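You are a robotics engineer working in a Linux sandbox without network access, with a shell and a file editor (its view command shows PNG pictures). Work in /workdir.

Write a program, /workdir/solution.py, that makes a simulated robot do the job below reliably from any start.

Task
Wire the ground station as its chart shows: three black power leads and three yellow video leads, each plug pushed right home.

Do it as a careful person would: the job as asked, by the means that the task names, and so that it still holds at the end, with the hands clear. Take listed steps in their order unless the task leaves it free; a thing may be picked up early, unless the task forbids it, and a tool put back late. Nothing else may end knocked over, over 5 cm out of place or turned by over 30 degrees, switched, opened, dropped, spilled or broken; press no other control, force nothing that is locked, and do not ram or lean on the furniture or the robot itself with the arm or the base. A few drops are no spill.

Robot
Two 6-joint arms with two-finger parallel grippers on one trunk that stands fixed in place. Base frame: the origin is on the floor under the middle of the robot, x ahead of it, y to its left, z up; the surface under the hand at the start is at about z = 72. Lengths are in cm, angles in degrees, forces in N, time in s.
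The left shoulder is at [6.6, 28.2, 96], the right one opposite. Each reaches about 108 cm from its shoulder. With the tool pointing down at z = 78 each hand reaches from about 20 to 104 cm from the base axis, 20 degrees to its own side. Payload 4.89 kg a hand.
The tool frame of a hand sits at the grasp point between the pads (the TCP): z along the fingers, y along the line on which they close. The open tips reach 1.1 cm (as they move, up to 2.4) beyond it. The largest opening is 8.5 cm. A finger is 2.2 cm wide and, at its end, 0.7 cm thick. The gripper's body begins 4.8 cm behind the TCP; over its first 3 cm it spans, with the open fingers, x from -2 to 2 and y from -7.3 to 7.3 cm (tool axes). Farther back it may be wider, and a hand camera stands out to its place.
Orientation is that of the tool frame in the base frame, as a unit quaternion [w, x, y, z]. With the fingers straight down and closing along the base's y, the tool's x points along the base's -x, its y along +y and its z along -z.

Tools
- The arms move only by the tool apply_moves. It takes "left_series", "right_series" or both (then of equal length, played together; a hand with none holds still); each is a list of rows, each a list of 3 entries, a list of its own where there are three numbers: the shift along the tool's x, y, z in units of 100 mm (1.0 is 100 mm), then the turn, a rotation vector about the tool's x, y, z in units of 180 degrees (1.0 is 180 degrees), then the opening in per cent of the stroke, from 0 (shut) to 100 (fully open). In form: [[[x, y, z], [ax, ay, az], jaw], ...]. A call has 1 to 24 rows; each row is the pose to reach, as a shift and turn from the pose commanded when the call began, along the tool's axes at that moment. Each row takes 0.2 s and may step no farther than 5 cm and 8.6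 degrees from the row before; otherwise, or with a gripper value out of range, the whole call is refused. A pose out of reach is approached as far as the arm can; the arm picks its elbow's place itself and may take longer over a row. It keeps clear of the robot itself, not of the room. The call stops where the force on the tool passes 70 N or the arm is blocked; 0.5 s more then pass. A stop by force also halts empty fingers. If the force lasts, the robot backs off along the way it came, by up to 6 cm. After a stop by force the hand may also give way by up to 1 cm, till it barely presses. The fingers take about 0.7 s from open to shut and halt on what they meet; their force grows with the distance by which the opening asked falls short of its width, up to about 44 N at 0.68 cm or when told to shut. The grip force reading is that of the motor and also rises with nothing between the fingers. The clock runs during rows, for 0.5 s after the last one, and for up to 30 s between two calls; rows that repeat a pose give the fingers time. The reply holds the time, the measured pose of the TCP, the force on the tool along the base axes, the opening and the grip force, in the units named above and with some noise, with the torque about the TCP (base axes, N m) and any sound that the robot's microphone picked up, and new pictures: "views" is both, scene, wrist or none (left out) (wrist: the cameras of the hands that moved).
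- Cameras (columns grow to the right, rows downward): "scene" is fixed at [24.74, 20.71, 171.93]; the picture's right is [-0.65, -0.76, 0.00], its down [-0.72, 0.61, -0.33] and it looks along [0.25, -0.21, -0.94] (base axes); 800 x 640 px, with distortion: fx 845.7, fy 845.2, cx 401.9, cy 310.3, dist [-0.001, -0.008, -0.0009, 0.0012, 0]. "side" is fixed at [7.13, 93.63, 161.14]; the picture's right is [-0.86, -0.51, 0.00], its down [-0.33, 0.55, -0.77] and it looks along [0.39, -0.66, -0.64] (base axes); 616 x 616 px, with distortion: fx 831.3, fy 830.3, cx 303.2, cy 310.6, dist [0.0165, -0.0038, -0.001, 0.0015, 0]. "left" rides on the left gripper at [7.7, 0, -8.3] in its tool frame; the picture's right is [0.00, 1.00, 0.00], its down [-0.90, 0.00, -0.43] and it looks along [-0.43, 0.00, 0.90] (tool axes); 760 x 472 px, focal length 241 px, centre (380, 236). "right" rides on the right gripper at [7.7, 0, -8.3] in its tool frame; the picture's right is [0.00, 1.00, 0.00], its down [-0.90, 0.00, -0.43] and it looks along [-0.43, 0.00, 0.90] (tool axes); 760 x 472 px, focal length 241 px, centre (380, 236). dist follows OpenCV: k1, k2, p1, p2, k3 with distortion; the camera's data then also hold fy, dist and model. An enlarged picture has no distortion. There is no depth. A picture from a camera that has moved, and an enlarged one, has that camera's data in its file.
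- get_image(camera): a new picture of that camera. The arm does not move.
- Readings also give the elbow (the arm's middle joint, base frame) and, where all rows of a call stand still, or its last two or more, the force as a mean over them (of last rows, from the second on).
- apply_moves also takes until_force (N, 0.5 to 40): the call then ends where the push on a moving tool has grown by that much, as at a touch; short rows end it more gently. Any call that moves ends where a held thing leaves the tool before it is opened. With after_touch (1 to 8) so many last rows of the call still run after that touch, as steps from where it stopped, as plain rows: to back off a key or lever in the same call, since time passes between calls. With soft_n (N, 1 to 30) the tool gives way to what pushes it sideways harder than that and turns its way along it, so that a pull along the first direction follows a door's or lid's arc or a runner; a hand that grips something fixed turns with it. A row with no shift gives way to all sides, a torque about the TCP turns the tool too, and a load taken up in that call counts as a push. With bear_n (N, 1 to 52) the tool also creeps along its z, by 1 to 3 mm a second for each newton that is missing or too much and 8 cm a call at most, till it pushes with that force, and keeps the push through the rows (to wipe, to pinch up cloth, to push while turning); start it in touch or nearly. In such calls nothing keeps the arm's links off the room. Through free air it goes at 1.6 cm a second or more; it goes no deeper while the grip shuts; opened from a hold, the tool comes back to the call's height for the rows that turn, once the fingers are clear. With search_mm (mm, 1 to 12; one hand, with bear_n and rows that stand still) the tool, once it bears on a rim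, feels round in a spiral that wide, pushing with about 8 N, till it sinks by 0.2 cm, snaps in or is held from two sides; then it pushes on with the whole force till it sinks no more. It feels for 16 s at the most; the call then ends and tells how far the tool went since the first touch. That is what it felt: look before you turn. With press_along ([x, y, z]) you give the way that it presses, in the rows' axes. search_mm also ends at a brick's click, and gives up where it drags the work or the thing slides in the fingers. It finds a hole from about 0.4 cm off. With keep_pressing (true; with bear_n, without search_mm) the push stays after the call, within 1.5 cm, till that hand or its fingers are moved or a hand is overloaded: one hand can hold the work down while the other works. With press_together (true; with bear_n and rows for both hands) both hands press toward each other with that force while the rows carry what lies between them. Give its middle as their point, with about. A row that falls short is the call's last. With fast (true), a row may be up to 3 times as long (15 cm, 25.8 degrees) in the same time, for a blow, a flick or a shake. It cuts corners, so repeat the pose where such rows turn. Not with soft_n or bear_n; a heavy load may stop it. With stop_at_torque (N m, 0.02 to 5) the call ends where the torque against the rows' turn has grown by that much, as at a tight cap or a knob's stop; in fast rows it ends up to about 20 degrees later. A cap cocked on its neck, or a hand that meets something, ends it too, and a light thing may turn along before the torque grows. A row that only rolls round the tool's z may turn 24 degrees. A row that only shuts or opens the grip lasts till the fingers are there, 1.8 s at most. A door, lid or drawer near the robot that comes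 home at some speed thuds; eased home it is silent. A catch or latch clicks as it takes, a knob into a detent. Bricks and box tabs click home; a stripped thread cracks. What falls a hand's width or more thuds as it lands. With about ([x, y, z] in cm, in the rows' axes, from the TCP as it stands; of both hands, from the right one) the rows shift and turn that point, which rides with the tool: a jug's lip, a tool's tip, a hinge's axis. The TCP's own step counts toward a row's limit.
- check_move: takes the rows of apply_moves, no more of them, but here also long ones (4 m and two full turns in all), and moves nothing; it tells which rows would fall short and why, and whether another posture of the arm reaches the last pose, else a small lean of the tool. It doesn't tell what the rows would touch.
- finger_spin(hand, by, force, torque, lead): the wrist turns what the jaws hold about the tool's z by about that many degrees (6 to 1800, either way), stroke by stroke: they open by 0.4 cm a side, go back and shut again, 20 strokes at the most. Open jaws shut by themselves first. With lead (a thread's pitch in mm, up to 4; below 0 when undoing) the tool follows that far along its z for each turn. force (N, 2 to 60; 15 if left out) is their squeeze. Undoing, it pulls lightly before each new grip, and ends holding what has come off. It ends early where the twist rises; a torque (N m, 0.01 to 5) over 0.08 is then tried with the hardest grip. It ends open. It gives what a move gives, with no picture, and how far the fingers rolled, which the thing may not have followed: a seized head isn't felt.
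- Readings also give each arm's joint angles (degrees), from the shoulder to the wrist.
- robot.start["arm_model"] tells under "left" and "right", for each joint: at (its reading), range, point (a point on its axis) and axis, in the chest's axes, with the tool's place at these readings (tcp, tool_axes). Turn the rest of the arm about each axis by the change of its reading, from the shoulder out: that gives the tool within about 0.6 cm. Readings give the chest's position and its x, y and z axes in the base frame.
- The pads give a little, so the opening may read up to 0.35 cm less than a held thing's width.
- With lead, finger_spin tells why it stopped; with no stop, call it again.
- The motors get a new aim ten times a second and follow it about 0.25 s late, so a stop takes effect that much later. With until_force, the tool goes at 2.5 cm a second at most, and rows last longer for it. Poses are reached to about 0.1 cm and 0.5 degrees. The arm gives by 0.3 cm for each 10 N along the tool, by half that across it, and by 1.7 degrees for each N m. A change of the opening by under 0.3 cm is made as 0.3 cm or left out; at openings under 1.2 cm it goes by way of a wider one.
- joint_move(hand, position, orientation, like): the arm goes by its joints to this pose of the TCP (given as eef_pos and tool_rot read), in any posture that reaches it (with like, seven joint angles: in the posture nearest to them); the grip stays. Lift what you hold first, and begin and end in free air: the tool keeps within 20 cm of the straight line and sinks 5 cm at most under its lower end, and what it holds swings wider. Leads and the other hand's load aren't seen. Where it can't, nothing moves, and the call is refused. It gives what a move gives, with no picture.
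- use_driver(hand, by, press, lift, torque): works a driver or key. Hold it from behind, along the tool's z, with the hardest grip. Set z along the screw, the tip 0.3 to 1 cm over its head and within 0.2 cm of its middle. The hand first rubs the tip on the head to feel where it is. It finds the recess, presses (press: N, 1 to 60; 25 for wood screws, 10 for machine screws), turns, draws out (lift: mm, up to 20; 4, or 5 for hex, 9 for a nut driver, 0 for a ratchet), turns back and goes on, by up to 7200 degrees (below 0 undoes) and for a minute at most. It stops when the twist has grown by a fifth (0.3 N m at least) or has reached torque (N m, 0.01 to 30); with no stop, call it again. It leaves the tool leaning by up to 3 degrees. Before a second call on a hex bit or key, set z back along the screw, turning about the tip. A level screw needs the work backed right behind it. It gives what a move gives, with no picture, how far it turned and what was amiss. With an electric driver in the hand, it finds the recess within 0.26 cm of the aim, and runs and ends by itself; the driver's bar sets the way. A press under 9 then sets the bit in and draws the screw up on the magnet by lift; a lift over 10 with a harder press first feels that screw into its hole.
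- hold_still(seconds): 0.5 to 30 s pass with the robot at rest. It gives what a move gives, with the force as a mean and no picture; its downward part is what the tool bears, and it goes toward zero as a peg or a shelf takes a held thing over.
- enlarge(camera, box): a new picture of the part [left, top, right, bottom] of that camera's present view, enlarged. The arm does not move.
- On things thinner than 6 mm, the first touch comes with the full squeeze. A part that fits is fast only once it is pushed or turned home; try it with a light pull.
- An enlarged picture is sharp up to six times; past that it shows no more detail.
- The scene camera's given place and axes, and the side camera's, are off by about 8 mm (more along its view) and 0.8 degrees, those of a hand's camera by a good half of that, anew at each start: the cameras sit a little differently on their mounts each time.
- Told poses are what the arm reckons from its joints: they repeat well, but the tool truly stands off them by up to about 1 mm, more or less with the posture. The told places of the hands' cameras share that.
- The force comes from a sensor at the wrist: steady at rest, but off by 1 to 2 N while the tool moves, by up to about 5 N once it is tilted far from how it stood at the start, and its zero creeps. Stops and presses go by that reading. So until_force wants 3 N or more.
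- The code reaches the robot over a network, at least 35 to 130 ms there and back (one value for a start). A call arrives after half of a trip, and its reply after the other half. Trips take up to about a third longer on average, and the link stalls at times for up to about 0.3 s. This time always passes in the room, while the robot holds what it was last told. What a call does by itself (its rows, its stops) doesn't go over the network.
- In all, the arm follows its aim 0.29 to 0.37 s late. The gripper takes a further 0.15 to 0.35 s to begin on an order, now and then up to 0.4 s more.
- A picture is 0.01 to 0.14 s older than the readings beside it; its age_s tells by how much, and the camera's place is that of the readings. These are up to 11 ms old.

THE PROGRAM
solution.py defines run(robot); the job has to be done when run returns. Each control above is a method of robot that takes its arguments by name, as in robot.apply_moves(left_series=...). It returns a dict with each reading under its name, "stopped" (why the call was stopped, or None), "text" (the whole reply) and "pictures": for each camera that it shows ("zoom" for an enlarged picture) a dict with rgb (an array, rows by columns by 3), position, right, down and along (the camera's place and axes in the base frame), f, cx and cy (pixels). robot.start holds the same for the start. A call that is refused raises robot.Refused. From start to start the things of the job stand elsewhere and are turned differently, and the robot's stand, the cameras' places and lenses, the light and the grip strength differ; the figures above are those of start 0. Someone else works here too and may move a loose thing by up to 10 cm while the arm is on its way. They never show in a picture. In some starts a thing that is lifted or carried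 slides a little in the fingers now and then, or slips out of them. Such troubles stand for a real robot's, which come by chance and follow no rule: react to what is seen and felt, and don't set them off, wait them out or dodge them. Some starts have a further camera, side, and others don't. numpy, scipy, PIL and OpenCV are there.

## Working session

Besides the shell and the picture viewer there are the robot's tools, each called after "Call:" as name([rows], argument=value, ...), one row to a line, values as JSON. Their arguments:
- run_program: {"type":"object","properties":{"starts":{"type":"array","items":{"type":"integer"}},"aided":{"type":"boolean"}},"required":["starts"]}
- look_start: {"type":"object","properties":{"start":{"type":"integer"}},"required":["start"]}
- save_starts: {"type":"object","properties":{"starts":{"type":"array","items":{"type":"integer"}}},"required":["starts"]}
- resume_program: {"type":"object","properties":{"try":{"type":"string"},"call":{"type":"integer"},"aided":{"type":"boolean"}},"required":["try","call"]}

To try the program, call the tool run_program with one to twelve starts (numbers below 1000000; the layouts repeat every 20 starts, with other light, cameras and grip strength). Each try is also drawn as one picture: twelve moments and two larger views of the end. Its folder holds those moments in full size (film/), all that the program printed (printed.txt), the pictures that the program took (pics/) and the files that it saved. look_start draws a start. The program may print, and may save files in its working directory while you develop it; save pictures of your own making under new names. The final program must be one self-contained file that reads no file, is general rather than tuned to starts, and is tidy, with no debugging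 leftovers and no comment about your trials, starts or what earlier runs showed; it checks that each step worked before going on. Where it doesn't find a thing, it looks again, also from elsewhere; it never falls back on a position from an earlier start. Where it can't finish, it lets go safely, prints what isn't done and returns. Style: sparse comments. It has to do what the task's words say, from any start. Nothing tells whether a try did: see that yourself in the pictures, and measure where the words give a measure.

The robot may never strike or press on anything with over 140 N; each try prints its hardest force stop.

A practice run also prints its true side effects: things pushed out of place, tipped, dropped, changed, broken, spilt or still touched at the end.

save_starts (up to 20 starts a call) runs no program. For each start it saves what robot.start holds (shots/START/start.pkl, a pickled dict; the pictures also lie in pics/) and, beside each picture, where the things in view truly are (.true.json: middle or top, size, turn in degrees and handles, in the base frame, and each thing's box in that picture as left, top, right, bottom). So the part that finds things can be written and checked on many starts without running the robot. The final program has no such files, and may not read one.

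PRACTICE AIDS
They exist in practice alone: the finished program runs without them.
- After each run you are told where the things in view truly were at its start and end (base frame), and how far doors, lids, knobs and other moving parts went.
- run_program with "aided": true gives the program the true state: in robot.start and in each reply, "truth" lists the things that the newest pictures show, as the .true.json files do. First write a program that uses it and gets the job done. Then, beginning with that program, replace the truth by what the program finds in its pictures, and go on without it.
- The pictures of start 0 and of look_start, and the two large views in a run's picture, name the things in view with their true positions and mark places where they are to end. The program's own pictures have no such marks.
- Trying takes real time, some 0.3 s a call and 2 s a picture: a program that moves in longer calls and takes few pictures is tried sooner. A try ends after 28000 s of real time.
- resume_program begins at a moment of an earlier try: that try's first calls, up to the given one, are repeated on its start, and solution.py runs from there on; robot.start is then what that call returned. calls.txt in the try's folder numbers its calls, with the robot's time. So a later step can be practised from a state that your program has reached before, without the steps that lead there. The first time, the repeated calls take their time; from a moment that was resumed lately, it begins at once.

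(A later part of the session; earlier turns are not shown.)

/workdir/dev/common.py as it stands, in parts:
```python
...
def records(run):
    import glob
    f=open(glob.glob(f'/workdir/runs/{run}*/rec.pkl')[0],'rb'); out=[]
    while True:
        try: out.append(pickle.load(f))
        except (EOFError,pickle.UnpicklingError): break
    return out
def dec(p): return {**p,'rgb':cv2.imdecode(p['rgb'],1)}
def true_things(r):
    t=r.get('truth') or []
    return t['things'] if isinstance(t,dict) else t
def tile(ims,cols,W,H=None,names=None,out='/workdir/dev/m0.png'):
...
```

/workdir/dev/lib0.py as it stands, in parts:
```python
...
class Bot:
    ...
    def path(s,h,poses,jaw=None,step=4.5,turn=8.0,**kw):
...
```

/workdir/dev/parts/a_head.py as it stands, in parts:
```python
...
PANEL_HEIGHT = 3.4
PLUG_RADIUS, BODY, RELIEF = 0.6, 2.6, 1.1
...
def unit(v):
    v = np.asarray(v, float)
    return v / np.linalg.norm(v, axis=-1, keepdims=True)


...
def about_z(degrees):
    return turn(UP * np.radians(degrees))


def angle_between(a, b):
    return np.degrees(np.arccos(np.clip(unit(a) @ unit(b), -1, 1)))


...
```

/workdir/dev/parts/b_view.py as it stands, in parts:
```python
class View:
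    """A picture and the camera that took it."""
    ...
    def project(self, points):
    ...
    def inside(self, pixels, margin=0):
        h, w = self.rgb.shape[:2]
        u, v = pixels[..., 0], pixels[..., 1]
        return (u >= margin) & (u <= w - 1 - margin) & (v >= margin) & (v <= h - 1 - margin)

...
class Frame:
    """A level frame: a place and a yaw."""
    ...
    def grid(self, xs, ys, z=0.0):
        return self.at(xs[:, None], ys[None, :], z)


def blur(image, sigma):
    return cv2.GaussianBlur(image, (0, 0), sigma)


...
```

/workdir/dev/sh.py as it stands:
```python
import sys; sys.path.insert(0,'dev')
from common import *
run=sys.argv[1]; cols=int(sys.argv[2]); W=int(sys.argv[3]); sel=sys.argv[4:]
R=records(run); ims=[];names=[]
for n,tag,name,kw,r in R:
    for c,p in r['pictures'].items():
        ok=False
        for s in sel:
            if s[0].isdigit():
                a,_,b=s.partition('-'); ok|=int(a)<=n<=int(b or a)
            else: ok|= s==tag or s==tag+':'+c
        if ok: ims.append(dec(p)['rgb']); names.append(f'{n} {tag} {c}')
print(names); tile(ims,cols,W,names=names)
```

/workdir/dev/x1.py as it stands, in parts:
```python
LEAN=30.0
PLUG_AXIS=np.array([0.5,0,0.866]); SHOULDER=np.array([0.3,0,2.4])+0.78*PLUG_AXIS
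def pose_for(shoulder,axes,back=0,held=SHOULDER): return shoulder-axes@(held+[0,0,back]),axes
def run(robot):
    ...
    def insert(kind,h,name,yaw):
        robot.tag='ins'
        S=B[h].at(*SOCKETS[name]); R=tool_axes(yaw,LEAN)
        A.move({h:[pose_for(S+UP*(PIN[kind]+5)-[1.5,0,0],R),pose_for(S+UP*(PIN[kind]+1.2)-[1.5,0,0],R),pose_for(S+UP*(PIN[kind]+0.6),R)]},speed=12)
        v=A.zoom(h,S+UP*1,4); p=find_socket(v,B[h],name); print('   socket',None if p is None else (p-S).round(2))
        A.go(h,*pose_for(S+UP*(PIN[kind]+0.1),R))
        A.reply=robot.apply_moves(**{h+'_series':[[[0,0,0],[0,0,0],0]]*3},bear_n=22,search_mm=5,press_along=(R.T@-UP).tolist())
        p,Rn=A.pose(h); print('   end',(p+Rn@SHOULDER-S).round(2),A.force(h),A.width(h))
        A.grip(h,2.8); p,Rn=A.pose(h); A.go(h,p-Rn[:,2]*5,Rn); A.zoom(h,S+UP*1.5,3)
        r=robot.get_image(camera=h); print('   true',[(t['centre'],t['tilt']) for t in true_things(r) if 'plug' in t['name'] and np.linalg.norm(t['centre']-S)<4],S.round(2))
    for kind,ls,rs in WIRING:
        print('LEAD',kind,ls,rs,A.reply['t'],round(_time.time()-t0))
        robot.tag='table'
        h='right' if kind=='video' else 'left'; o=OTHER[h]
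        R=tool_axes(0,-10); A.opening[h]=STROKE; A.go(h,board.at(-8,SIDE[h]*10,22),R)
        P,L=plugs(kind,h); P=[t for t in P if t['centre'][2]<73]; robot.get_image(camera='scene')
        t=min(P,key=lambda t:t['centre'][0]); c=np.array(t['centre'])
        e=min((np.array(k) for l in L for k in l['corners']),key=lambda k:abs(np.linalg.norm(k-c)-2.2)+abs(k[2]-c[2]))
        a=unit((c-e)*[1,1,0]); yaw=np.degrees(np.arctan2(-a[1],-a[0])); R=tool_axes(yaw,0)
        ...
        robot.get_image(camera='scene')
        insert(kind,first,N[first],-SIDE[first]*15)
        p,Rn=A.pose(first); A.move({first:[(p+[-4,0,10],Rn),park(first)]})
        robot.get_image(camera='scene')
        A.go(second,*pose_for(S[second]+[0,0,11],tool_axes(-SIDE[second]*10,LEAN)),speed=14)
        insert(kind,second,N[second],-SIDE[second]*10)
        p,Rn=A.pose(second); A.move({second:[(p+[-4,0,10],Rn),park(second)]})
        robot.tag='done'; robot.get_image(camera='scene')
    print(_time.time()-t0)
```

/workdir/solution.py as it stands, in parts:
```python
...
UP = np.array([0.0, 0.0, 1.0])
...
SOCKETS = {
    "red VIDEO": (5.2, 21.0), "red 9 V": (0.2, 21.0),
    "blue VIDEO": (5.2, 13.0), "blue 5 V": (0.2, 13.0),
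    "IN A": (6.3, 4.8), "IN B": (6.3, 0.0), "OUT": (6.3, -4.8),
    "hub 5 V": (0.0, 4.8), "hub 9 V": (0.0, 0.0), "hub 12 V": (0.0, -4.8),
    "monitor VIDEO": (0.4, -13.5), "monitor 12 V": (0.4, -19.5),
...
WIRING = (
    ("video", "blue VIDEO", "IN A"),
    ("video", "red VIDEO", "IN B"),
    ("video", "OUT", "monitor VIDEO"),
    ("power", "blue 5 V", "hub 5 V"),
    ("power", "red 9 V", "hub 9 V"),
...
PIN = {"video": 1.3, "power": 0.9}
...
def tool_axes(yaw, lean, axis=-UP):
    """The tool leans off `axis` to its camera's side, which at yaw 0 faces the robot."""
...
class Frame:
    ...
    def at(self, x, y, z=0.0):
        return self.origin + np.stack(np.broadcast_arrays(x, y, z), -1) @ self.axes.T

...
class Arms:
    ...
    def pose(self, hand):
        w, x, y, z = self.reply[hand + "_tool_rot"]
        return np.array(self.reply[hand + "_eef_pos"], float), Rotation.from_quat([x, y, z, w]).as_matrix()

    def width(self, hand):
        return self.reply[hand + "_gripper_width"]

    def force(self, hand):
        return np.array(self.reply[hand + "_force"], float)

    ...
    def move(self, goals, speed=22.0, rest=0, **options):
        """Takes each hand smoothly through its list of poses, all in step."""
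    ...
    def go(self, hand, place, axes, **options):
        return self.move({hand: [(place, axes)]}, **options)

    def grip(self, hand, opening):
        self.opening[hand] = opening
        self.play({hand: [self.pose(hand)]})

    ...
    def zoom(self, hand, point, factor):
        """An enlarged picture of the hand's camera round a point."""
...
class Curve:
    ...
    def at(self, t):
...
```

```bash
cd /workdir; python3 - <<'E'
s=open('dev/x1.py').read()
s=s.replace("bear_n=22","bear_n=36").replace("in WIRING:","in WIRING[3:]:")
s=s.replace("A.go(h,*pose_for(S+UP*(PIN[kind]+0.1),R))","off=OFF.pop(0); print('   off',off); A.go(h,*pose_for(S+UP*(PIN[kind]+0.15)+off,R))")
s=s.replace("LEAN=30.0","LEAN=30.0\nOFF=[[0,0,0],[.2,0,0],[-.2,.1,0],[0,.3,0],[.25,-.25,0],[-.3,-.1,0]]")
s=s.replace("    print(_time.time()-t0)","""    h='right'; S=B[h].at(*SOCKETS['monitor 12 V']); R=tool_axes(10,LEAN); robot.tag='unplug'
    A.move({h:[pose_for(S,R,12)]}); A.go(h,*pose_for(S+UP*0.1,R),speed=6); A.grip(h,0); p0,R=A.pose(h)
    for k in range(12):
        A.reply=robot.apply_moves(right_series=[[(R.T@UP*0.02).tolist(),[0,0,0],0]]*3); print(k,(A.pose(h)[0]-p0).round(2),A.force(h),A.width(h))
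    A.zoom(h,S+UP*2,3)
    print(_time.time()-t0)""")
open('dev/x1.py','w').write(s)
E
cat dev/parts/{a_head,b_view,c_board,d_arms,z_rec}.py dev/x1.py > solution.py
```

```text
(no output)
```

Call:
run_program(starts=[8,4], aided=true)

```text
start 8: the program ran to its end; ended at 353 s after 239 calls; force stops 0; side effects: gs power3 b is still touched; picture: runs/009_start8/film.png
truly, at the start (base frame, cm): power lead middle [49.3, 26.2, 72.3]; power plug middle [45.8, 16.4, 72.6], turned -97.0 degrees; power plug middle [49.1, 15.8, 72.6], turned -103.0 degrees; power lead middle [55.9, 17.5, 72.3]; power plug middle [52.2, 7.8, 72.6], turned -98.0 degrees; power plug middle [55.6, 7.1, 72.6], turned -104.0 degrees; power lead middle [63.6, 17.4, 72.3]; power plug middle [61.6, 7.2, 72.6], turned -88.0 degrees; power plug middle [65.0, 7.1, 72.6], turned -94.0 degrees; video lead middle [51.1, -14.2, 72.3]; video plug middle [46.0, -4.5, 72.6], turned -157.0 degrees; video plug middle [49.4, -4.1, 72.6], turned -160.0 degrees; video lead middle [56.0, -11.0, 72.3]; video plug middle [54.0, -0.6, 72.6], turned -4.0 degrees; video plug middle [57.3, -0.4, 72.6], turned -159.0 degrees; video lead middle [63.9, -12.2, 72.2]
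truly, at the end (base frame, cm): power lead middle [73.9, 14.4, 78.6]; power plug middle [70.7, 17.5, 76.9], turned -126.0 degrees; power plug middle [70.4, 9.3, 76.8], turned 69.0 degrees; power lead middle [74.4, 15.2, 79.5]; power plug middle [70.7, 25.5, 76.8], turned -127.0 degrees; power plug middle [70.4, 4.5, 76.8], turned 66.0 degrees; power lead middle [74.0, -10.1, 79.8]; power plug middle [70.4, -0.3, 76.8], turned -131.0 degrees; power plug middle [70.8, -15.1, 79.2], turned 61.0 degrees; video lead middle [51.1, -14.2, 72.3]; video plug middle [46.0, -4.5, 72.6], turned -157.0 degrees; video plug middle [49.4, -4.1, 72.6], turned -160.0 degrees; video lead middle [56.0, -11.0, 72.3]; video plug middle [54.0, -0.6, 72.6], turned -4.0 degrees; video plug middle [57.3, -0.4, 72.6], turned -159.0 degrees; video lead middle [63.9, -12.2, 72.2]
_moves t=205.6] the right tool went since the first touch: [-0.01, 0.01, -0.9] | heard: snap | stopped in row 3 (right hand): it sank and bears again, or is held from two sides; the commanded pose is now the measured one
   end [ 0.05  0.14 -0.15] [-2.6 -0.8  1.8] 1.24
   true [([70.4, 4.5, 76.8], 0)] [70.5   4.36 75.56]
   socket None
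   off [0, 0.3, 0]
   [152 apply_moves t=227.7] the left tool went since the first touch: [-0.11, -0.32, -0.98] | heard: snap | stopped in row 3 (left hand): it sank and bears again, or is held from two sides; the commanded pose is now the measured one
   end [ 0.07 -0.09 -0.01] [-4.4  2.2  2.4] 1.2
   true [([70.7, 25.5, 76.8], 2)] [70.62 25.55 75.43]
LEAD power hub 12 V monitor 12 V 235.5 325
   picked [61.6  7.2 72.6] 87.13759477388821 1.24
   hang 259.1 [58.4, 2.2, 80.4] 4 112.0
   hang 262.0 [58.0, 2.0, 80.4] 4 111.0
   hang 264.6 [58.0, 2.0, 80.4] 4 111.0
   took right 1.24
   hang 267.1 [58.0, 2.1, 80.4] 2 111.0
   hang 275.4 [58.0, 7.5, 82.8] 5 -175.0
   hang 278.2 [58.0, 7.5, 82.8] 5 -175.0
   hang 280.9 [58.0, 7.5, 82.8] 5 -175.0
   took left 1.24
   hang 283.4 [58.0, 7.5, 82.8] 5 -175.0
   socket [-0.04  0.01  0.  ]
   off [0.25, -0.25, 0]
   [205 apply_moves t=299.2] the left tool went since the first touch: [-0.33, 0.23, -0.97] | heard: snap | stopped in row 3 (left hand): it sank and bears again, or is held from two sides; the commanded pose is now the measured one
   end [ 0.02 -0.08 -0.06] [-3.1  3.4  1.8] 1.2
   true [([70.4, -0.3, 76.8], 2)] [70.45 -0.25 75.43]
   socket [-0.    0.01  0.  ]
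   off [-0.3, -0.1, 0]
   [217 apply_moves t=321.8] the right tool went since the first touch: [0.12, 0.13, -1.17] | heard: snap | stopped in row 3 (right hand): it sank and bears again, or is held from two sides; the commanded pose is now the measured one
   end [-0.03  0.13 -0.34] [-2.6  0.1  3.7] 1.24
   true [([70.8, -15.0, 76.8], 1)] [ 70.88 -15.14  75.56]
0 [0. 0. 0.] [ 2.3  3.6 -5. ] 1.24
1 [0.01 0.   0.01] [ 3.1  3.8 -9.2] 1.24
2 [0.03 0.   0.16] [ 2.7  4.3 -9.1] 1.24
3 [0.04 0.   0.35] [ 3.5  4.  -9.1] 1.24
   [231 apply_moves t=344.5] heard: pop
4 [ 0.   -0.1   0.96] [ 1.2  0.3 -1.4] 1.24
5 [ 0.   -0.01  1.14] [ 1.2  0.7 -1.1] 1.24
6 [ 0.01 -0.02  1.36] [ 1.3  0.7 -1. ] 1.24
7 [ 0.01 -0.02  1.55] [ 0.7  0.8 -1.6] 1.24
8 [ 0.02 -0.03  1.75] [ 0.9  1.  -1.7] 1.24
9 [ 0.01 -0.02  1.94] [ 1.3  0.9 -1.7] 1.24
10 [ 0.   -0.02  2.13] [ 0.7 -0.1 -1.1] 1.24
11 [ 0.01 -0.05  2.35] [ 0.8  0.6 -1.2] 1.24
465.0948145389557

start 4: the program ran to its end; ended at 396 s after 239 calls; force stops 0; side effects: gs power3 b is still touched; picture: runs/009_start4/film.png
truly, at the start (base frame, cm): power lead middle [37.2, 27.6, 72.4]; power plug middle [31.5, 18.8, 72.6], turned -21.0 degrees; power plug middle [34.8, 17.6, 72.6], turned -17.0 degrees; power lead middle [38.5, 21.1, 72.3]; power plug middle [38.5, 10.6, 72.6], turned -44.0 degrees; power plug middle [41.9, 11.3, 72.6], turned -92.0 degrees; power lead middle [48.1, 17.3, 72.3]; power plug middle [45.5, 7.2, 72.6], turned -92.0 degrees; power plug middle [48.9, 7.0, 72.6], turned -97.0 degrees; video lead middle [32.6, -3.8, 72.3]; video plug middle [30.8, 6.6, 72.6], turned -72.0 degrees; video plug middle [34.2, 6.7, 72.6], turned -172.0 degrees; video lead middle [38.0, -10.8, 72.4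]; video plug middle [39.2, -0.4, 72.6], turned 178.0 degrees; video plug middle [42.6, -1.8, 72.7], turned -2.0 degrees; video lead middle [48.1, -11.7, 72.3]
truly, at the end (base frame, cm): power lead middle [60.6, 12.5, 78.1]; power plug middle [55.7, 17.5, 76.8], turned -133.0 degrees; power plug middle [55.3, 9.3, 76.8], turned 75.0 degrees; power lead middle [59.7, 14.4, 79.1]; power plug middle [55.7, 25.5, 76.8], turned -129.0 degrees; power plug middle [55.4, 4.5, 76.8], turned 67.0 degrees; power lead middle [59.0, -10.1, 79.8]; power plug middle [55.5, -0.3, 76.8], turned -134.0 degrees; power plug middle [55.8, -14.9, 79.2], turned 66.0 degrees; video lead middle [32.6, -3.8, 72.3]; video plug middle [30.8, 6.6, 72.6], turned -72.0 degrees; video plug middle [34.2, 6.7, 72.6], turned -172.0 degrees; video lead middle [38.0, -10.8, 72.4]; video plug middle [39.2, -0.4, 72.6], turned 178.0 degrees; video plug middle [42.6, -1.8, 72.7], turned -2.0 degrees; video lead middle [48.1, -11.7, 72.3]
y_moves t=232.4] the right tool went since the first touch: [0.23, -0.2, -1.0] | heard: snap | stopped in row 3 (right hand): it sank and bears again, or is held from two sides; the commanded pose is now the measured one
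   end [ 0.2  -0.03 -0.08] [-0.3 -0.5  1.4] 1.23
   true [([55.4, 4.5, 76.8], 1)] [55.29  4.54 75.52]
   socket None
   off [0, 0.3, 0]
   [152 apply_moves t=256.7] the left tool went since the first touch: [0.02, -0.24, -1.0] | heard: snap | stopped in row 3 (left hand): it sank and bears again, or is held from two sides; the commanded pose is now the measured one
   end [0.22 0.05 0.09] [-4.6 -1.3  3.7] 1.23
   true [([55.7, 25.5, 76.8], 2)] [55.45 25.35 75.43]
LEAD power hub 12 V monitor 12 V 265.0 347
   picked [45.5  7.2 72.6] 84.55966796899442 1.23
   hang 290.3 [42.4, 1.9, 80.6] 3 115.0
   hang 293.5 [42.2, 1.8, 80.6] 3 115.0
   hang 296.5 [42.2, 1.8, 80.6] 3 115.0
   took right 1.23
   hang 300.0 [42.2, 1.8, 80.6] 1 115.0
   hang 309.1 [41.8, 7.0, 82.8] 6 -180.0
   hang 312.4 [41.8, 7.0, 82.8] 6 -180.0
   hang 315.3 [41.8, 7.0, 82.8] 6 -180.0
   took left 1.23
   hang 318.4 [41.9, 7.1, 82.8] 5 -179.0
   socket [-0. -0.  0.]
   off [0.25, -0.25, 0]
   [205 apply_moves t=333.9] the left tool went since the first touch: [-0.14, 0.31, -0.96] | heard: snap | stopped in row 3 (left hand): it sank and bears again, or is held from two sides; the commanded pose is now the measured one
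   end [ 0.27  0.04 -0.09] [-0.8  0.3  1.7] 1.23
   true [([55.5, -0.3, 76.8], 2)] [55.24 -0.45 75.43]
   socket [ 0.09 -0.    0.  ]
   off [-0.3, -0.1, 0]
   [217 apply_moves t=360.7] the right tool went since the first touch: [0.36, 0.02, -1.03] | heard: snap | stopped in row 3 (right hand): it sank and bears again, or is held from two sides; the commanded pose is now the measured one
   end [ 0.21 -0.05 -0.07] [ 1.5 -0.6  2. ] 1.23
   true [([55.8, -15.0, 76.8], 1)] [ 55.65 -14.96  75.52]
0 [ 0.01 -0.01  0.  ] [ 0.  -1.1 -3.7] 1.23
1 [ 0.01 -0.01  0.08] [-1.5 -1.2 -8.7] 1.23
2 [ 0.01 -0.03  0.34] [-1.9 -1.3 -9.3] 1.23
   [230 apply_moves t=384.0] heard: pop
3 [0.01 0.   0.95] [-3.2 -2.2  0. ] 1.23
4 [ 0.   -0.01  0.97] [ 0.2 -0.7 -1.1] 1.23
5 [0.   0.   1.17] [-0.4 -0.4 -1.4] 1.23
6 [ 0.02 -0.02  1.39] [-0.1 -0.3 -1.2] 1.23
7 [-0.01 -0.02  1.57] [-0.2 -0.6 -0.9] 1.23
8 [ 0.   -0.01  1.75] [-0.2 -0.5 -1.1] 1.23
9 [ 0.01 -0.01  1.96] [-0.2 -0.7 -1.5] 1.23
10 [ 0.01 -0.01  2.17] [ 0.4 -0.3 -1.2] 1.23
11 [0.   0.   2.37] [ 0.4 -0.2 -1.2] 1.23
494.8141326904297
```

```bash
cd /workdir; python3 dev/sh.py 009_start8 4 440 29-39 47-49 56 64-66 72 77 84 89 done
```

```text
['29 table left', '30 table scene', '32 pick zoom', '39 air zoom', '47 air zoom', '49 held zoom', '56 air zoom', '64 air zoom', '66 held zoom', '72 ins zoom', '77 ins zoom', '84 ins zoom', '89 ins zoom', '93 done scene', '158 done scene', '223 done scene']
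```

View /workdir/dev/m0.png

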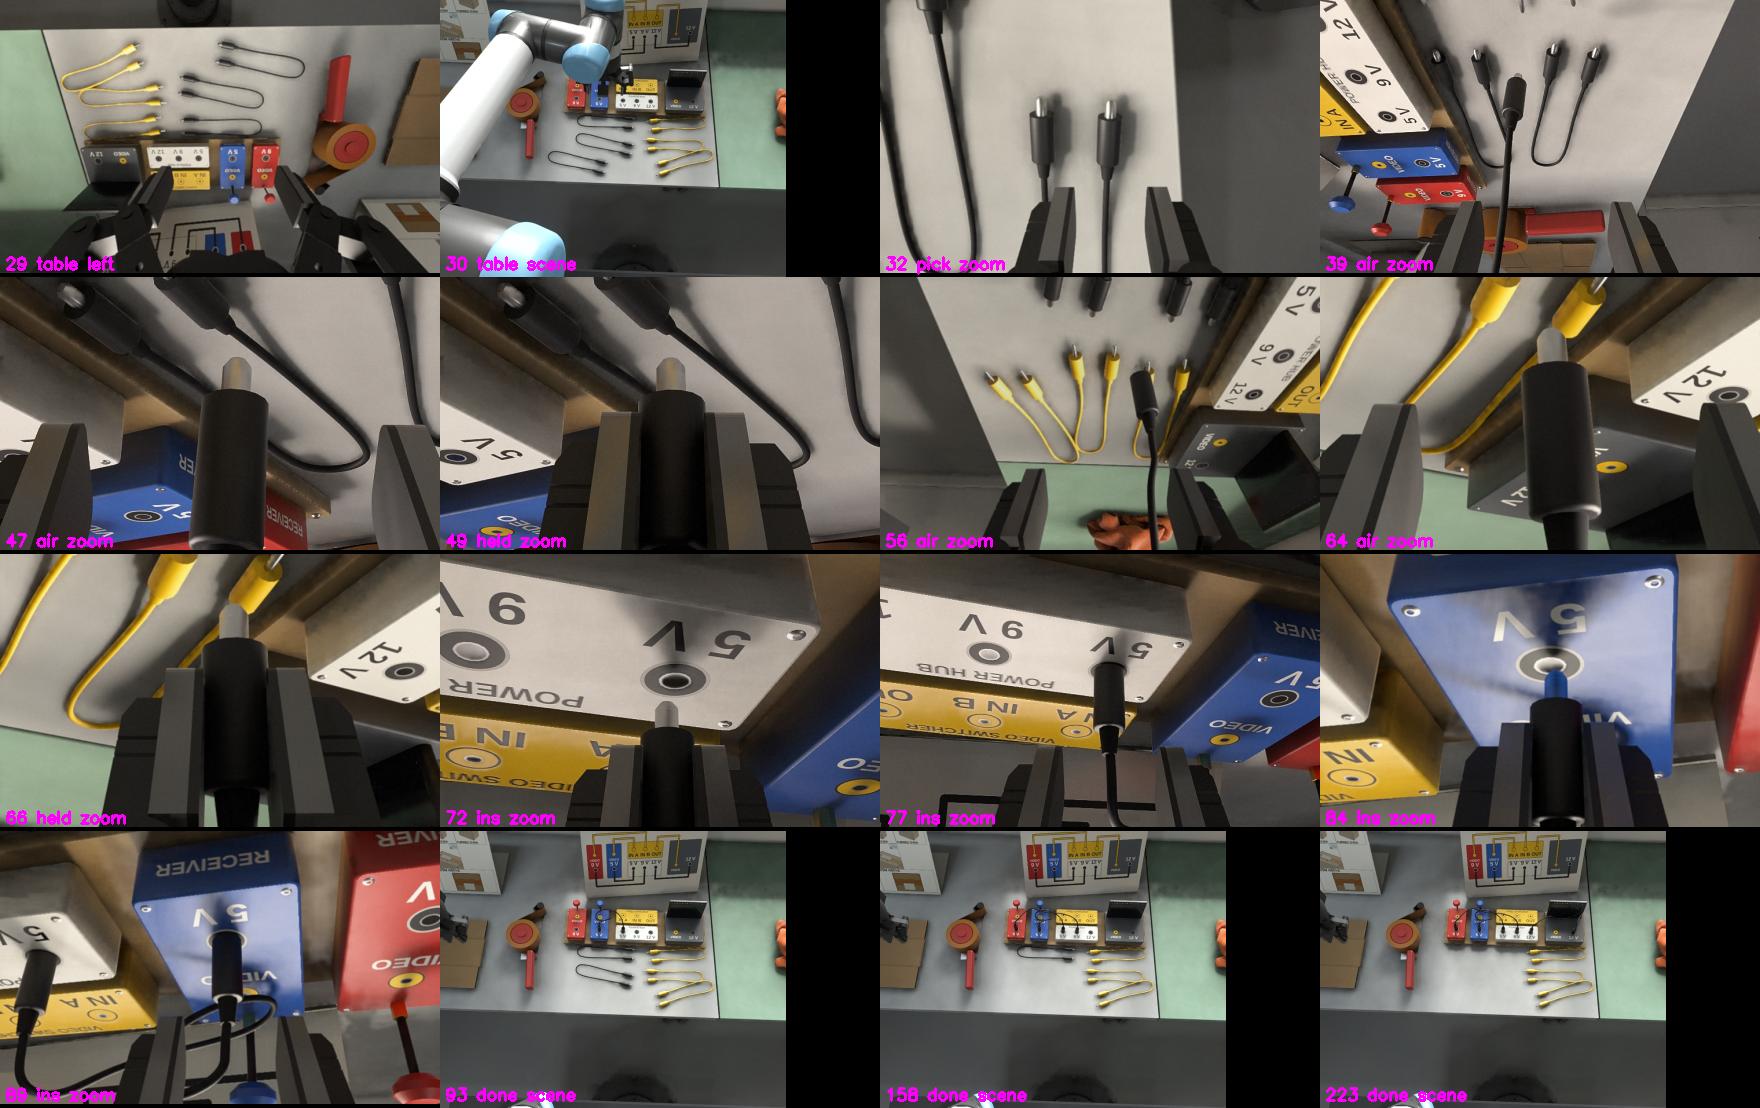

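```bash
cd /workdir; cat > dev/parts/c_plug.py <<'E'
def outline_table():
    """Points of a plug's outline: distance along it, radius, angle round it, end, weight."""
    rows = []
    for phi in (0.0, np.pi):
        rows += [(s, PLUG_RADIUS, phi, 0, 0.2 / 8) for s in np.linspace(-0.15, 0.25 - BODY, 8)]
        rows += [(-BODY - s, 0.4 - 0.12 * s, phi, 0, 0.125 / 3) for s in (0.6, 0.8, 1.0)]
    for sign in (1, -1):
        rows += [(0.0, PLUG_RADIUS, np.arccos(sign * w), 1, 0.25 / 8) for w in (0.48, 0.58, 0.68, 0.78)]
        rows += [(0.04 - BODY, 0.58, np.arccos(sign * 0.84), -1, 0.05)]
    return np.array(rows).T


ALONG, RADIUS, ROUND, END, WEIGHT = outline_table()
CORE = np.array([-0.45, -0.9, -1.3, -1.7, -2.2, -3.1])


def outline(shoulder, axis, eye):
    """Outline points and outward normals of plugs (n by 3) as seen from `eye`."""
    shoulder, axis = shoulder[:, None], axis[:, None]
    centre = shoulder + ALONG[:, None] * axis
    sight = unit(eye - centre)
    facing = np.sum(axis * sight, -1, keepdims=True)
    across = unit(np.cross(axis, sight))
    near, ahead = unit(sight - facing * axis), unit(axis - facing * sight)
    cos, sin = np.cos(ROUND)[:, None], (np.sin(ROUND) * END)[:, None]
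    points = centre + RADIUS[:, None] * (cos * across - sin * np.sign(facing) * near)
    normals = cos * across * np.where(END[:, None] == 0, 1, np.abs(facing) + 0.05) + sin * ahead
    ray = unit(points - eye)
    return points, unit(normals - ray * np.sum(normals * ray, -1, keepdims=True))


class Sight:
    """A view made ready for finding one kind of lead."""

    def __init__(self, view, kind):
        self.view, self.kind = view, kind
        image = blur(view.rgb.astype(np.float32), 0.7 + view.focal[0] / 1500)
        top = image.max(-1)
        if kind == "video":
            self.level = np.minimum(image[..., 0], 1.2 * image[..., 1]) - image[..., 2]
            self.tone = self.level / (top + 12) / 0.25
            self.fill = np.clip((self.tone - 1.6) * 2.5, 0, 1)
        else:
            self.level = -top
            self.tone = -np.log(top + 8) / 0.5
            self.fill = np.clip((0.62 - top / np.percentile(top, 85)) * 7, 0, 1)

    def sample(self, layer, points):
        uv = self.view.project(points)
        values = ndimage.map_coordinates(layer, [uv[..., 1], uv[..., 0]], order=1, mode="nearest")
        return values, self.view.inside(uv)

    def contrast(self, points, normals, gap):
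        inner, seen = self.sample(self.tone, points - gap * normals)
        return np.clip(inner - self.sample(self.tone, points + gap * normals)[0], -0.5, 1) * seen

    def score(self, shoulder, axis, gap=0.13, weight=WEIGHT):
        """How well plugs at these poses match the picture, 1 at best."""
        shoulder, axis = np.broadcast_arrays(np.atleast_2d(shoulder), np.atleast_2d(axis))
        edges = self.contrast(*outline(shoulder, axis, self.view.place), gap) @ weight / weight.sum()
        fill, seen = self.sample(self.fill, shoulder[:, None] + CORE[:, None] * axis[:, None])
        return edges * (fill * seen).mean(-1)

    def edges(self, plug, reach):
        """The outline, the distance from each point to the picture's edge, and its trust."""
        points, normals = (a[0] for a in outline(plug.shoulder[None], plug.axis[None], self.view.place))
        steps = np.linspace(-1, 1, 41) * (reach + 0.04)
        profile = self.sample(self.level, points[:, None] + steps[:, None] * normals[:, None])[0]
        drop = -ndimage.gaussian_filter1d(profile, 1.5, order=1, mode="nearest")
        best = np.argmax(drop * np.exp(-0.5 * (steps / reach) ** 2), 1)
        near = np.maximum(drop, 0) ** 4 * (np.abs(np.arange(41) - best[:, None]) <= 3) + 1e-12
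        shift = near @ steps / near.sum(1)
        trust = np.clip(self.contrast(points + shift[:, None] * normals, normals, 0.09), 0, 1)
        return points, normals, shift, trust


class Plug:
    """The middle of the body's front face, and the way the pin points."""

    def __init__(self, shoulder, axis, score=0.0):
        self.shoulder, self.axis, self.score = np.array(shoulder, float), unit(axis), score

    def at(self, along):
        return self.shoulder + along * self.axis

    def carried(self, pose):
        return Plug(pose[0] + pose[1] @ self.shoulder, pose[1] @ self.axis, self.score)

    def within(self, pose):
        return Plug(pose[1].T @ (self.shoulder - pose[0]), pose[1].T @ self.axis, self.score)


def refine(plug, sights, shifts, swings, weight=WEIGHT, reaches=(0.3, 0.25, 0.18, 0.12, 0.08)):
    """Fits the outline to the pictures' edges, moving the plug only in the given ways."""
    shifts, swings = (np.reshape(v, (-1, 3)) for v in (shifts, swings))
    for reach in reaches:
        rows, gaps, trusts = [], [], []
        for sight in sights:
            points, normals, shift, trust = sight.edges(plug, reach)
            lever = (points - plug.shoulder) @ plug.axis
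            rows.append(np.hstack([normals @ shifts.T, normals @ swings.T * lever[:, None]]))
            gaps.append(shift)
            trusts.append(trust * (weight > 0))
        rows, gaps, trusts = np.vstack(rows), np.hstack(gaps), np.hstack(trusts)
        step = np.zeros(rows.shape[1])
        for spread in (1.0, 0.5, 0.25, 0.15):
            w = trusts / (1 + ((rows @ step - gaps) / (spread * reach)) ** 2)
            step = np.linalg.solve((rows.T * w) @ rows + 0.05 * np.eye(len(step)), (rows.T * w) @ gaps)
        plug = Plug(plug.shoulder + step[:len(shifts)] @ shifts, plug.axis + step[len(shifts):] @ swings)
    plug.score = float(np.mean([s.score(plug.shoulder, plug.axis, weight=weight)[0] for s in sights]))
    return plug


def best_matches(sights, middles, axes, count, apart):
    """The best separate plugs, out of all these body middles and directions."""
    scores = np.array([np.mean([s.score(middles + axis * BODY / 2, axis, 0.2) for s in sights], 0) for axis in axes])
    best, found = scores.max(0), []
    while len(found) < count and best.size and best.max() > 0.2:
        i = np.argmax(best)
        axis = axes[np.argmax(scores[:, i])]
        found.append(Plug(middles[i] + axis * BODY / 2, axis))
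        best[np.linalg.norm(middles - middles[i], axis=1) < apart] = 0
    return found


def hanging_plug(sights, middle, reach=5.5):
    """The plug that hangs near `middle`, seen from two or more sides."""
    span = np.arange(-reach, reach, 0.22)
    places = middle + np.stack(np.meshgrid(span, span, span[np.abs(span) < 4.5]), -1).reshape(-1, 3)
    rating = np.zeros(len(places))
    for sight in sights:
        across = unit(np.cross(UP, middle - sight.view.place))
        probes = np.array([[0, 0], [0, 0.8], [0, -0.8], [0.3, 0], [-0.3, 0]]) @ [across, UP]
        for probe in probes:
            fill, seen = sight.sample(sight.fill, places + probe)
            keep = fill * seen > 0.3
            places, rating = places[keep], rating[keep]
        for side in (across, -across):
            for rise in (-0.7, 0, 0.7):
                rating += sight.contrast(places + UP * rise + side * PLUG_RADIUS, side, 0.27)
    places = places[np.argsort(-rating)[:1500]]
    axes = [-UP] + [unit(about_z(a) @ [0.17, 0, -1]) for a in range(0, 360, 60)]
    found = [refine(p, sights, np.eye(3), np.eye(3)[:2]) for p in best_matches(sights, places, axes, 6, 0.6)]
    return max(found, key=lambda p: p.score, default=None)


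def lying_plugs(sight, frame, xs, ys):
    """Plugs on the table, within a grid of the board's frame."""
    cell = xs[1] - xs[0]
    places = frame.grid(xs, ys, PLUG_RADIUS - PANEL_HEIGHT)
    fill, seen = sight.sample(sight.fill, places)
    tone = sight.sample(sight.tone, places)[0].astype(np.float32)
    thick, wide = (cv2.morphologyEx(tone, op, disc(r / cell)) for op, r in
                   ((cv2.MORPH_ERODE, 0.33), (cv2.MORPH_OPEN, 1.6)))
    rating = (thick - wide) * seen * (fill > 0.3)
    order = np.argsort(-rating, axis=None)[:1500]
    places = places.reshape(-1, 3)[order[rating.ravel()[order] > 0.3]]
    axes = [about_z(a)[:, 0] for a in range(0, 360, 12)]
    found = [refine(p, [sight], np.eye(3)[:2], np.cross(UP, p.axis))
             for p in best_matches([sight], places, axes, 14, 0.95)]
    plugs = []
    for plug in sorted(found, key=lambda p: -p.score):
        if plug.score > 0.45 and all(np.linalg.norm(plug.at(-1.3) - p.at(-1.3)) > 0.95 for p in plugs):
            plugs.append(plug)
    return plugs


def disc(radius):
    n = int(radius)
    return (np.hypot(*np.mgrid[-n:n + 1, -n:n + 1]) <= radius).astype(np.uint8)


E
cat >> dev/common.py <<'E'
def draw(view,plugs,outline,im=None,col=(255,0,255)):
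    im=view.rgb.copy() if im is None else im
    for p in plugs:
        pts,_=outline(p.shoulder[None],p.axis[None],view.place)
        for q in view.project(pts[0]): cv2.circle(im,(int(round(q[0]*8)),int(round(q[1]*8))),int(8*max(1,view.focal[0]/500)),col,-1,cv2.LINE_AA,3)
        q=view.project(p.at(1.5)); cv2.putText(im,'%.2f'%p.score,(int(q[0]),int(q[1])),0,0.5,col,1)
    return im
E
cat > dev/t4.py <<'E'
import sys,time; sys.path.insert(0,'dev')
from common import *
exec(''.join(open('dev/parts/'+f).read() for f in('a_head.py','b_view.py','c_board.py','c_plug.py','d_arms.py')))
ims=[]
for run,kind in(('006','video'),('009_start8','power'),('009_start4','power')):
    R=records(run); cal=[r[3] for r in R if r[2]=='note:cal'][0]
    vs=[]; 
    for i,(n,tag,name,kw,r) in enumerate(R):
        if tag=='air' and name=='enlarge':
            h=kw['camera']; vs.append(Sight(View(dec(r['pictures']['zoom']),cal['mount'][h]),kind))
            spot=Frame(*cal['boards'][h]).at(-15,0,5)
            if len(vs)==2:
                t=time.time(); p=hanging_plug(vs,spot+UP*2); dt=time.time()-t
                T=min([t for t in true_things(R[i+1][4]) if 'plug' in t['name']],key=lambda t:np.linalg.norm(t['centre']-spot))
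                c=p.at(-(BODY+RELIEF-PIN[kind])/2)
                print(run,n,h,round(p.score,2),(c-T['centre']).round(2),round(angle_between(p.axis,-UP),1),T['tilt'],round(dt,1),end=' ')
            if len(vs)==3:
                q=refine(p,vs,np.eye(3),np.eye(3)[:2]); c=q.at(-(BODY+RELIEF-PIN[kind])/2)
                print('->',round(q.score,2),(c-T['centre']).round(2),round(angle_between(q.axis,-UP),1),[round(float(s.score(q.shoulder,q.axis)[0]),2) for s in vs])
                ims+=[draw(s.view,[q],outline) for s in vs]; vs=[]
tile(ims[:3]+ims[12:21],3,560)
E
python3 dev/t4.py
```

```text
006 42 left 0.76 [-0.09  0.03  0.19] 3.8 4 0.1 -> 0.77 [-0.01  0.01  0.04] 3.4 [0.66, 0.85, 0.79]
006 59 right 0.98 [-0.27 -0.05  0.2 ] 5.6 5 0.1 -> 0.91 [-0.25 -0.04  0.18] 4.8 [1.0, 0.96, 0.77]
006 108 left 0.86 [ 0.09 -0.13 -0.01] 3.6 3 0.1 -> 0.9 [ 0.09 -0.12 -0.05] 3.1 [0.9, 0.86, 0.93]
006 125 right 0.96 [-0.16 -0.07  0.11] 6.6 6 0.1 -> 0.92 [-0.16 -0.08  0.12] 6.9 [1.0, 0.92, 0.83]
009_start8 42 right 0.72 [ 0.06 -0.09  0.2 ] 4.9 4 0.3 -> 0.63 [ 0.07 -0.12  0.12] 3.9 [0.8, 0.59, 0.48]
009_start8 59 left 0.87 [ 0.06  0.08 -0.04] 5.1 5 0.3 -> 0.74 [ 0.06  0.09 -0.03] 5.2 [0.85, 0.88, 0.5]
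009_start8 108 right 0.68 [ 0.66 -0.   -0.07] 3.6 4 0.3 -> 0.38 [ 0.65  0.02 -0.22] 4.4 [0.79, 0.42, -0.06]
009_start8 125 left 0.93 [ 0.08  0.02 -0.1 ] 6.9 7 0.3 -> 0.76 [0.09 0.01 0.  ] 6.8 [0.94, 0.92, 0.42]
009_start8 173 right 0.78 [0.52 0.02 0.16] 4.3 4 0.3 -> 0.62 [ 0.5   0.05 -0.12] 5.0 [0.88, 0.71, 0.26]
009_start8 190 left 0.85 [0.09 0.06 0.02] 4.4 5 0.3 -> 0.7 [0.09 0.06 0.01] 5.0 [0.8, 0.89, 0.43]
009_start4 42 right 0.78 [-0.12  0.01  0.12] 5.4 5 0.2 -> 0.83 [-0.13  0.    0.1 ] 5.1 [0.93, 0.65, 0.9]
009_start4 59 left 0.94 [-0.11 -0.19  0.01] 7.7 8 0.3 -> 0.87 [-0.11 -0.18  0.03] 8.1 [1.0, 0.91, 0.72]
009_start4 108 right 0.68 [ 0.01  0.04 -0.1 ] 5.1 4 0.3 -> 0.75 [-0.04  0.02  0.04] 4.8 [0.68, 0.67, 0.89]
009_start4 125 left 0.92 [-0.16 -0.15 -0.02] 7.9 8 0.3 -> 0.84 [-0.16 -0.15 -0.01] 8.0 [0.99, 0.86, 0.66]
009_start4 173 right 0.81 [0.14 0.15 0.13] 3.0 3 0.1 -> 0.79 [-0.01  0.09  0.02] 6.0 [0.77, 0.77, 0.82]
009_start4 190 left 0.94 [-0.1 -0.1  0. ] 6.2 6 0.3 -> 0.85 [-0.11 -0.1   0.01] 6.3 [0.99, 0.89, 0.68]
```

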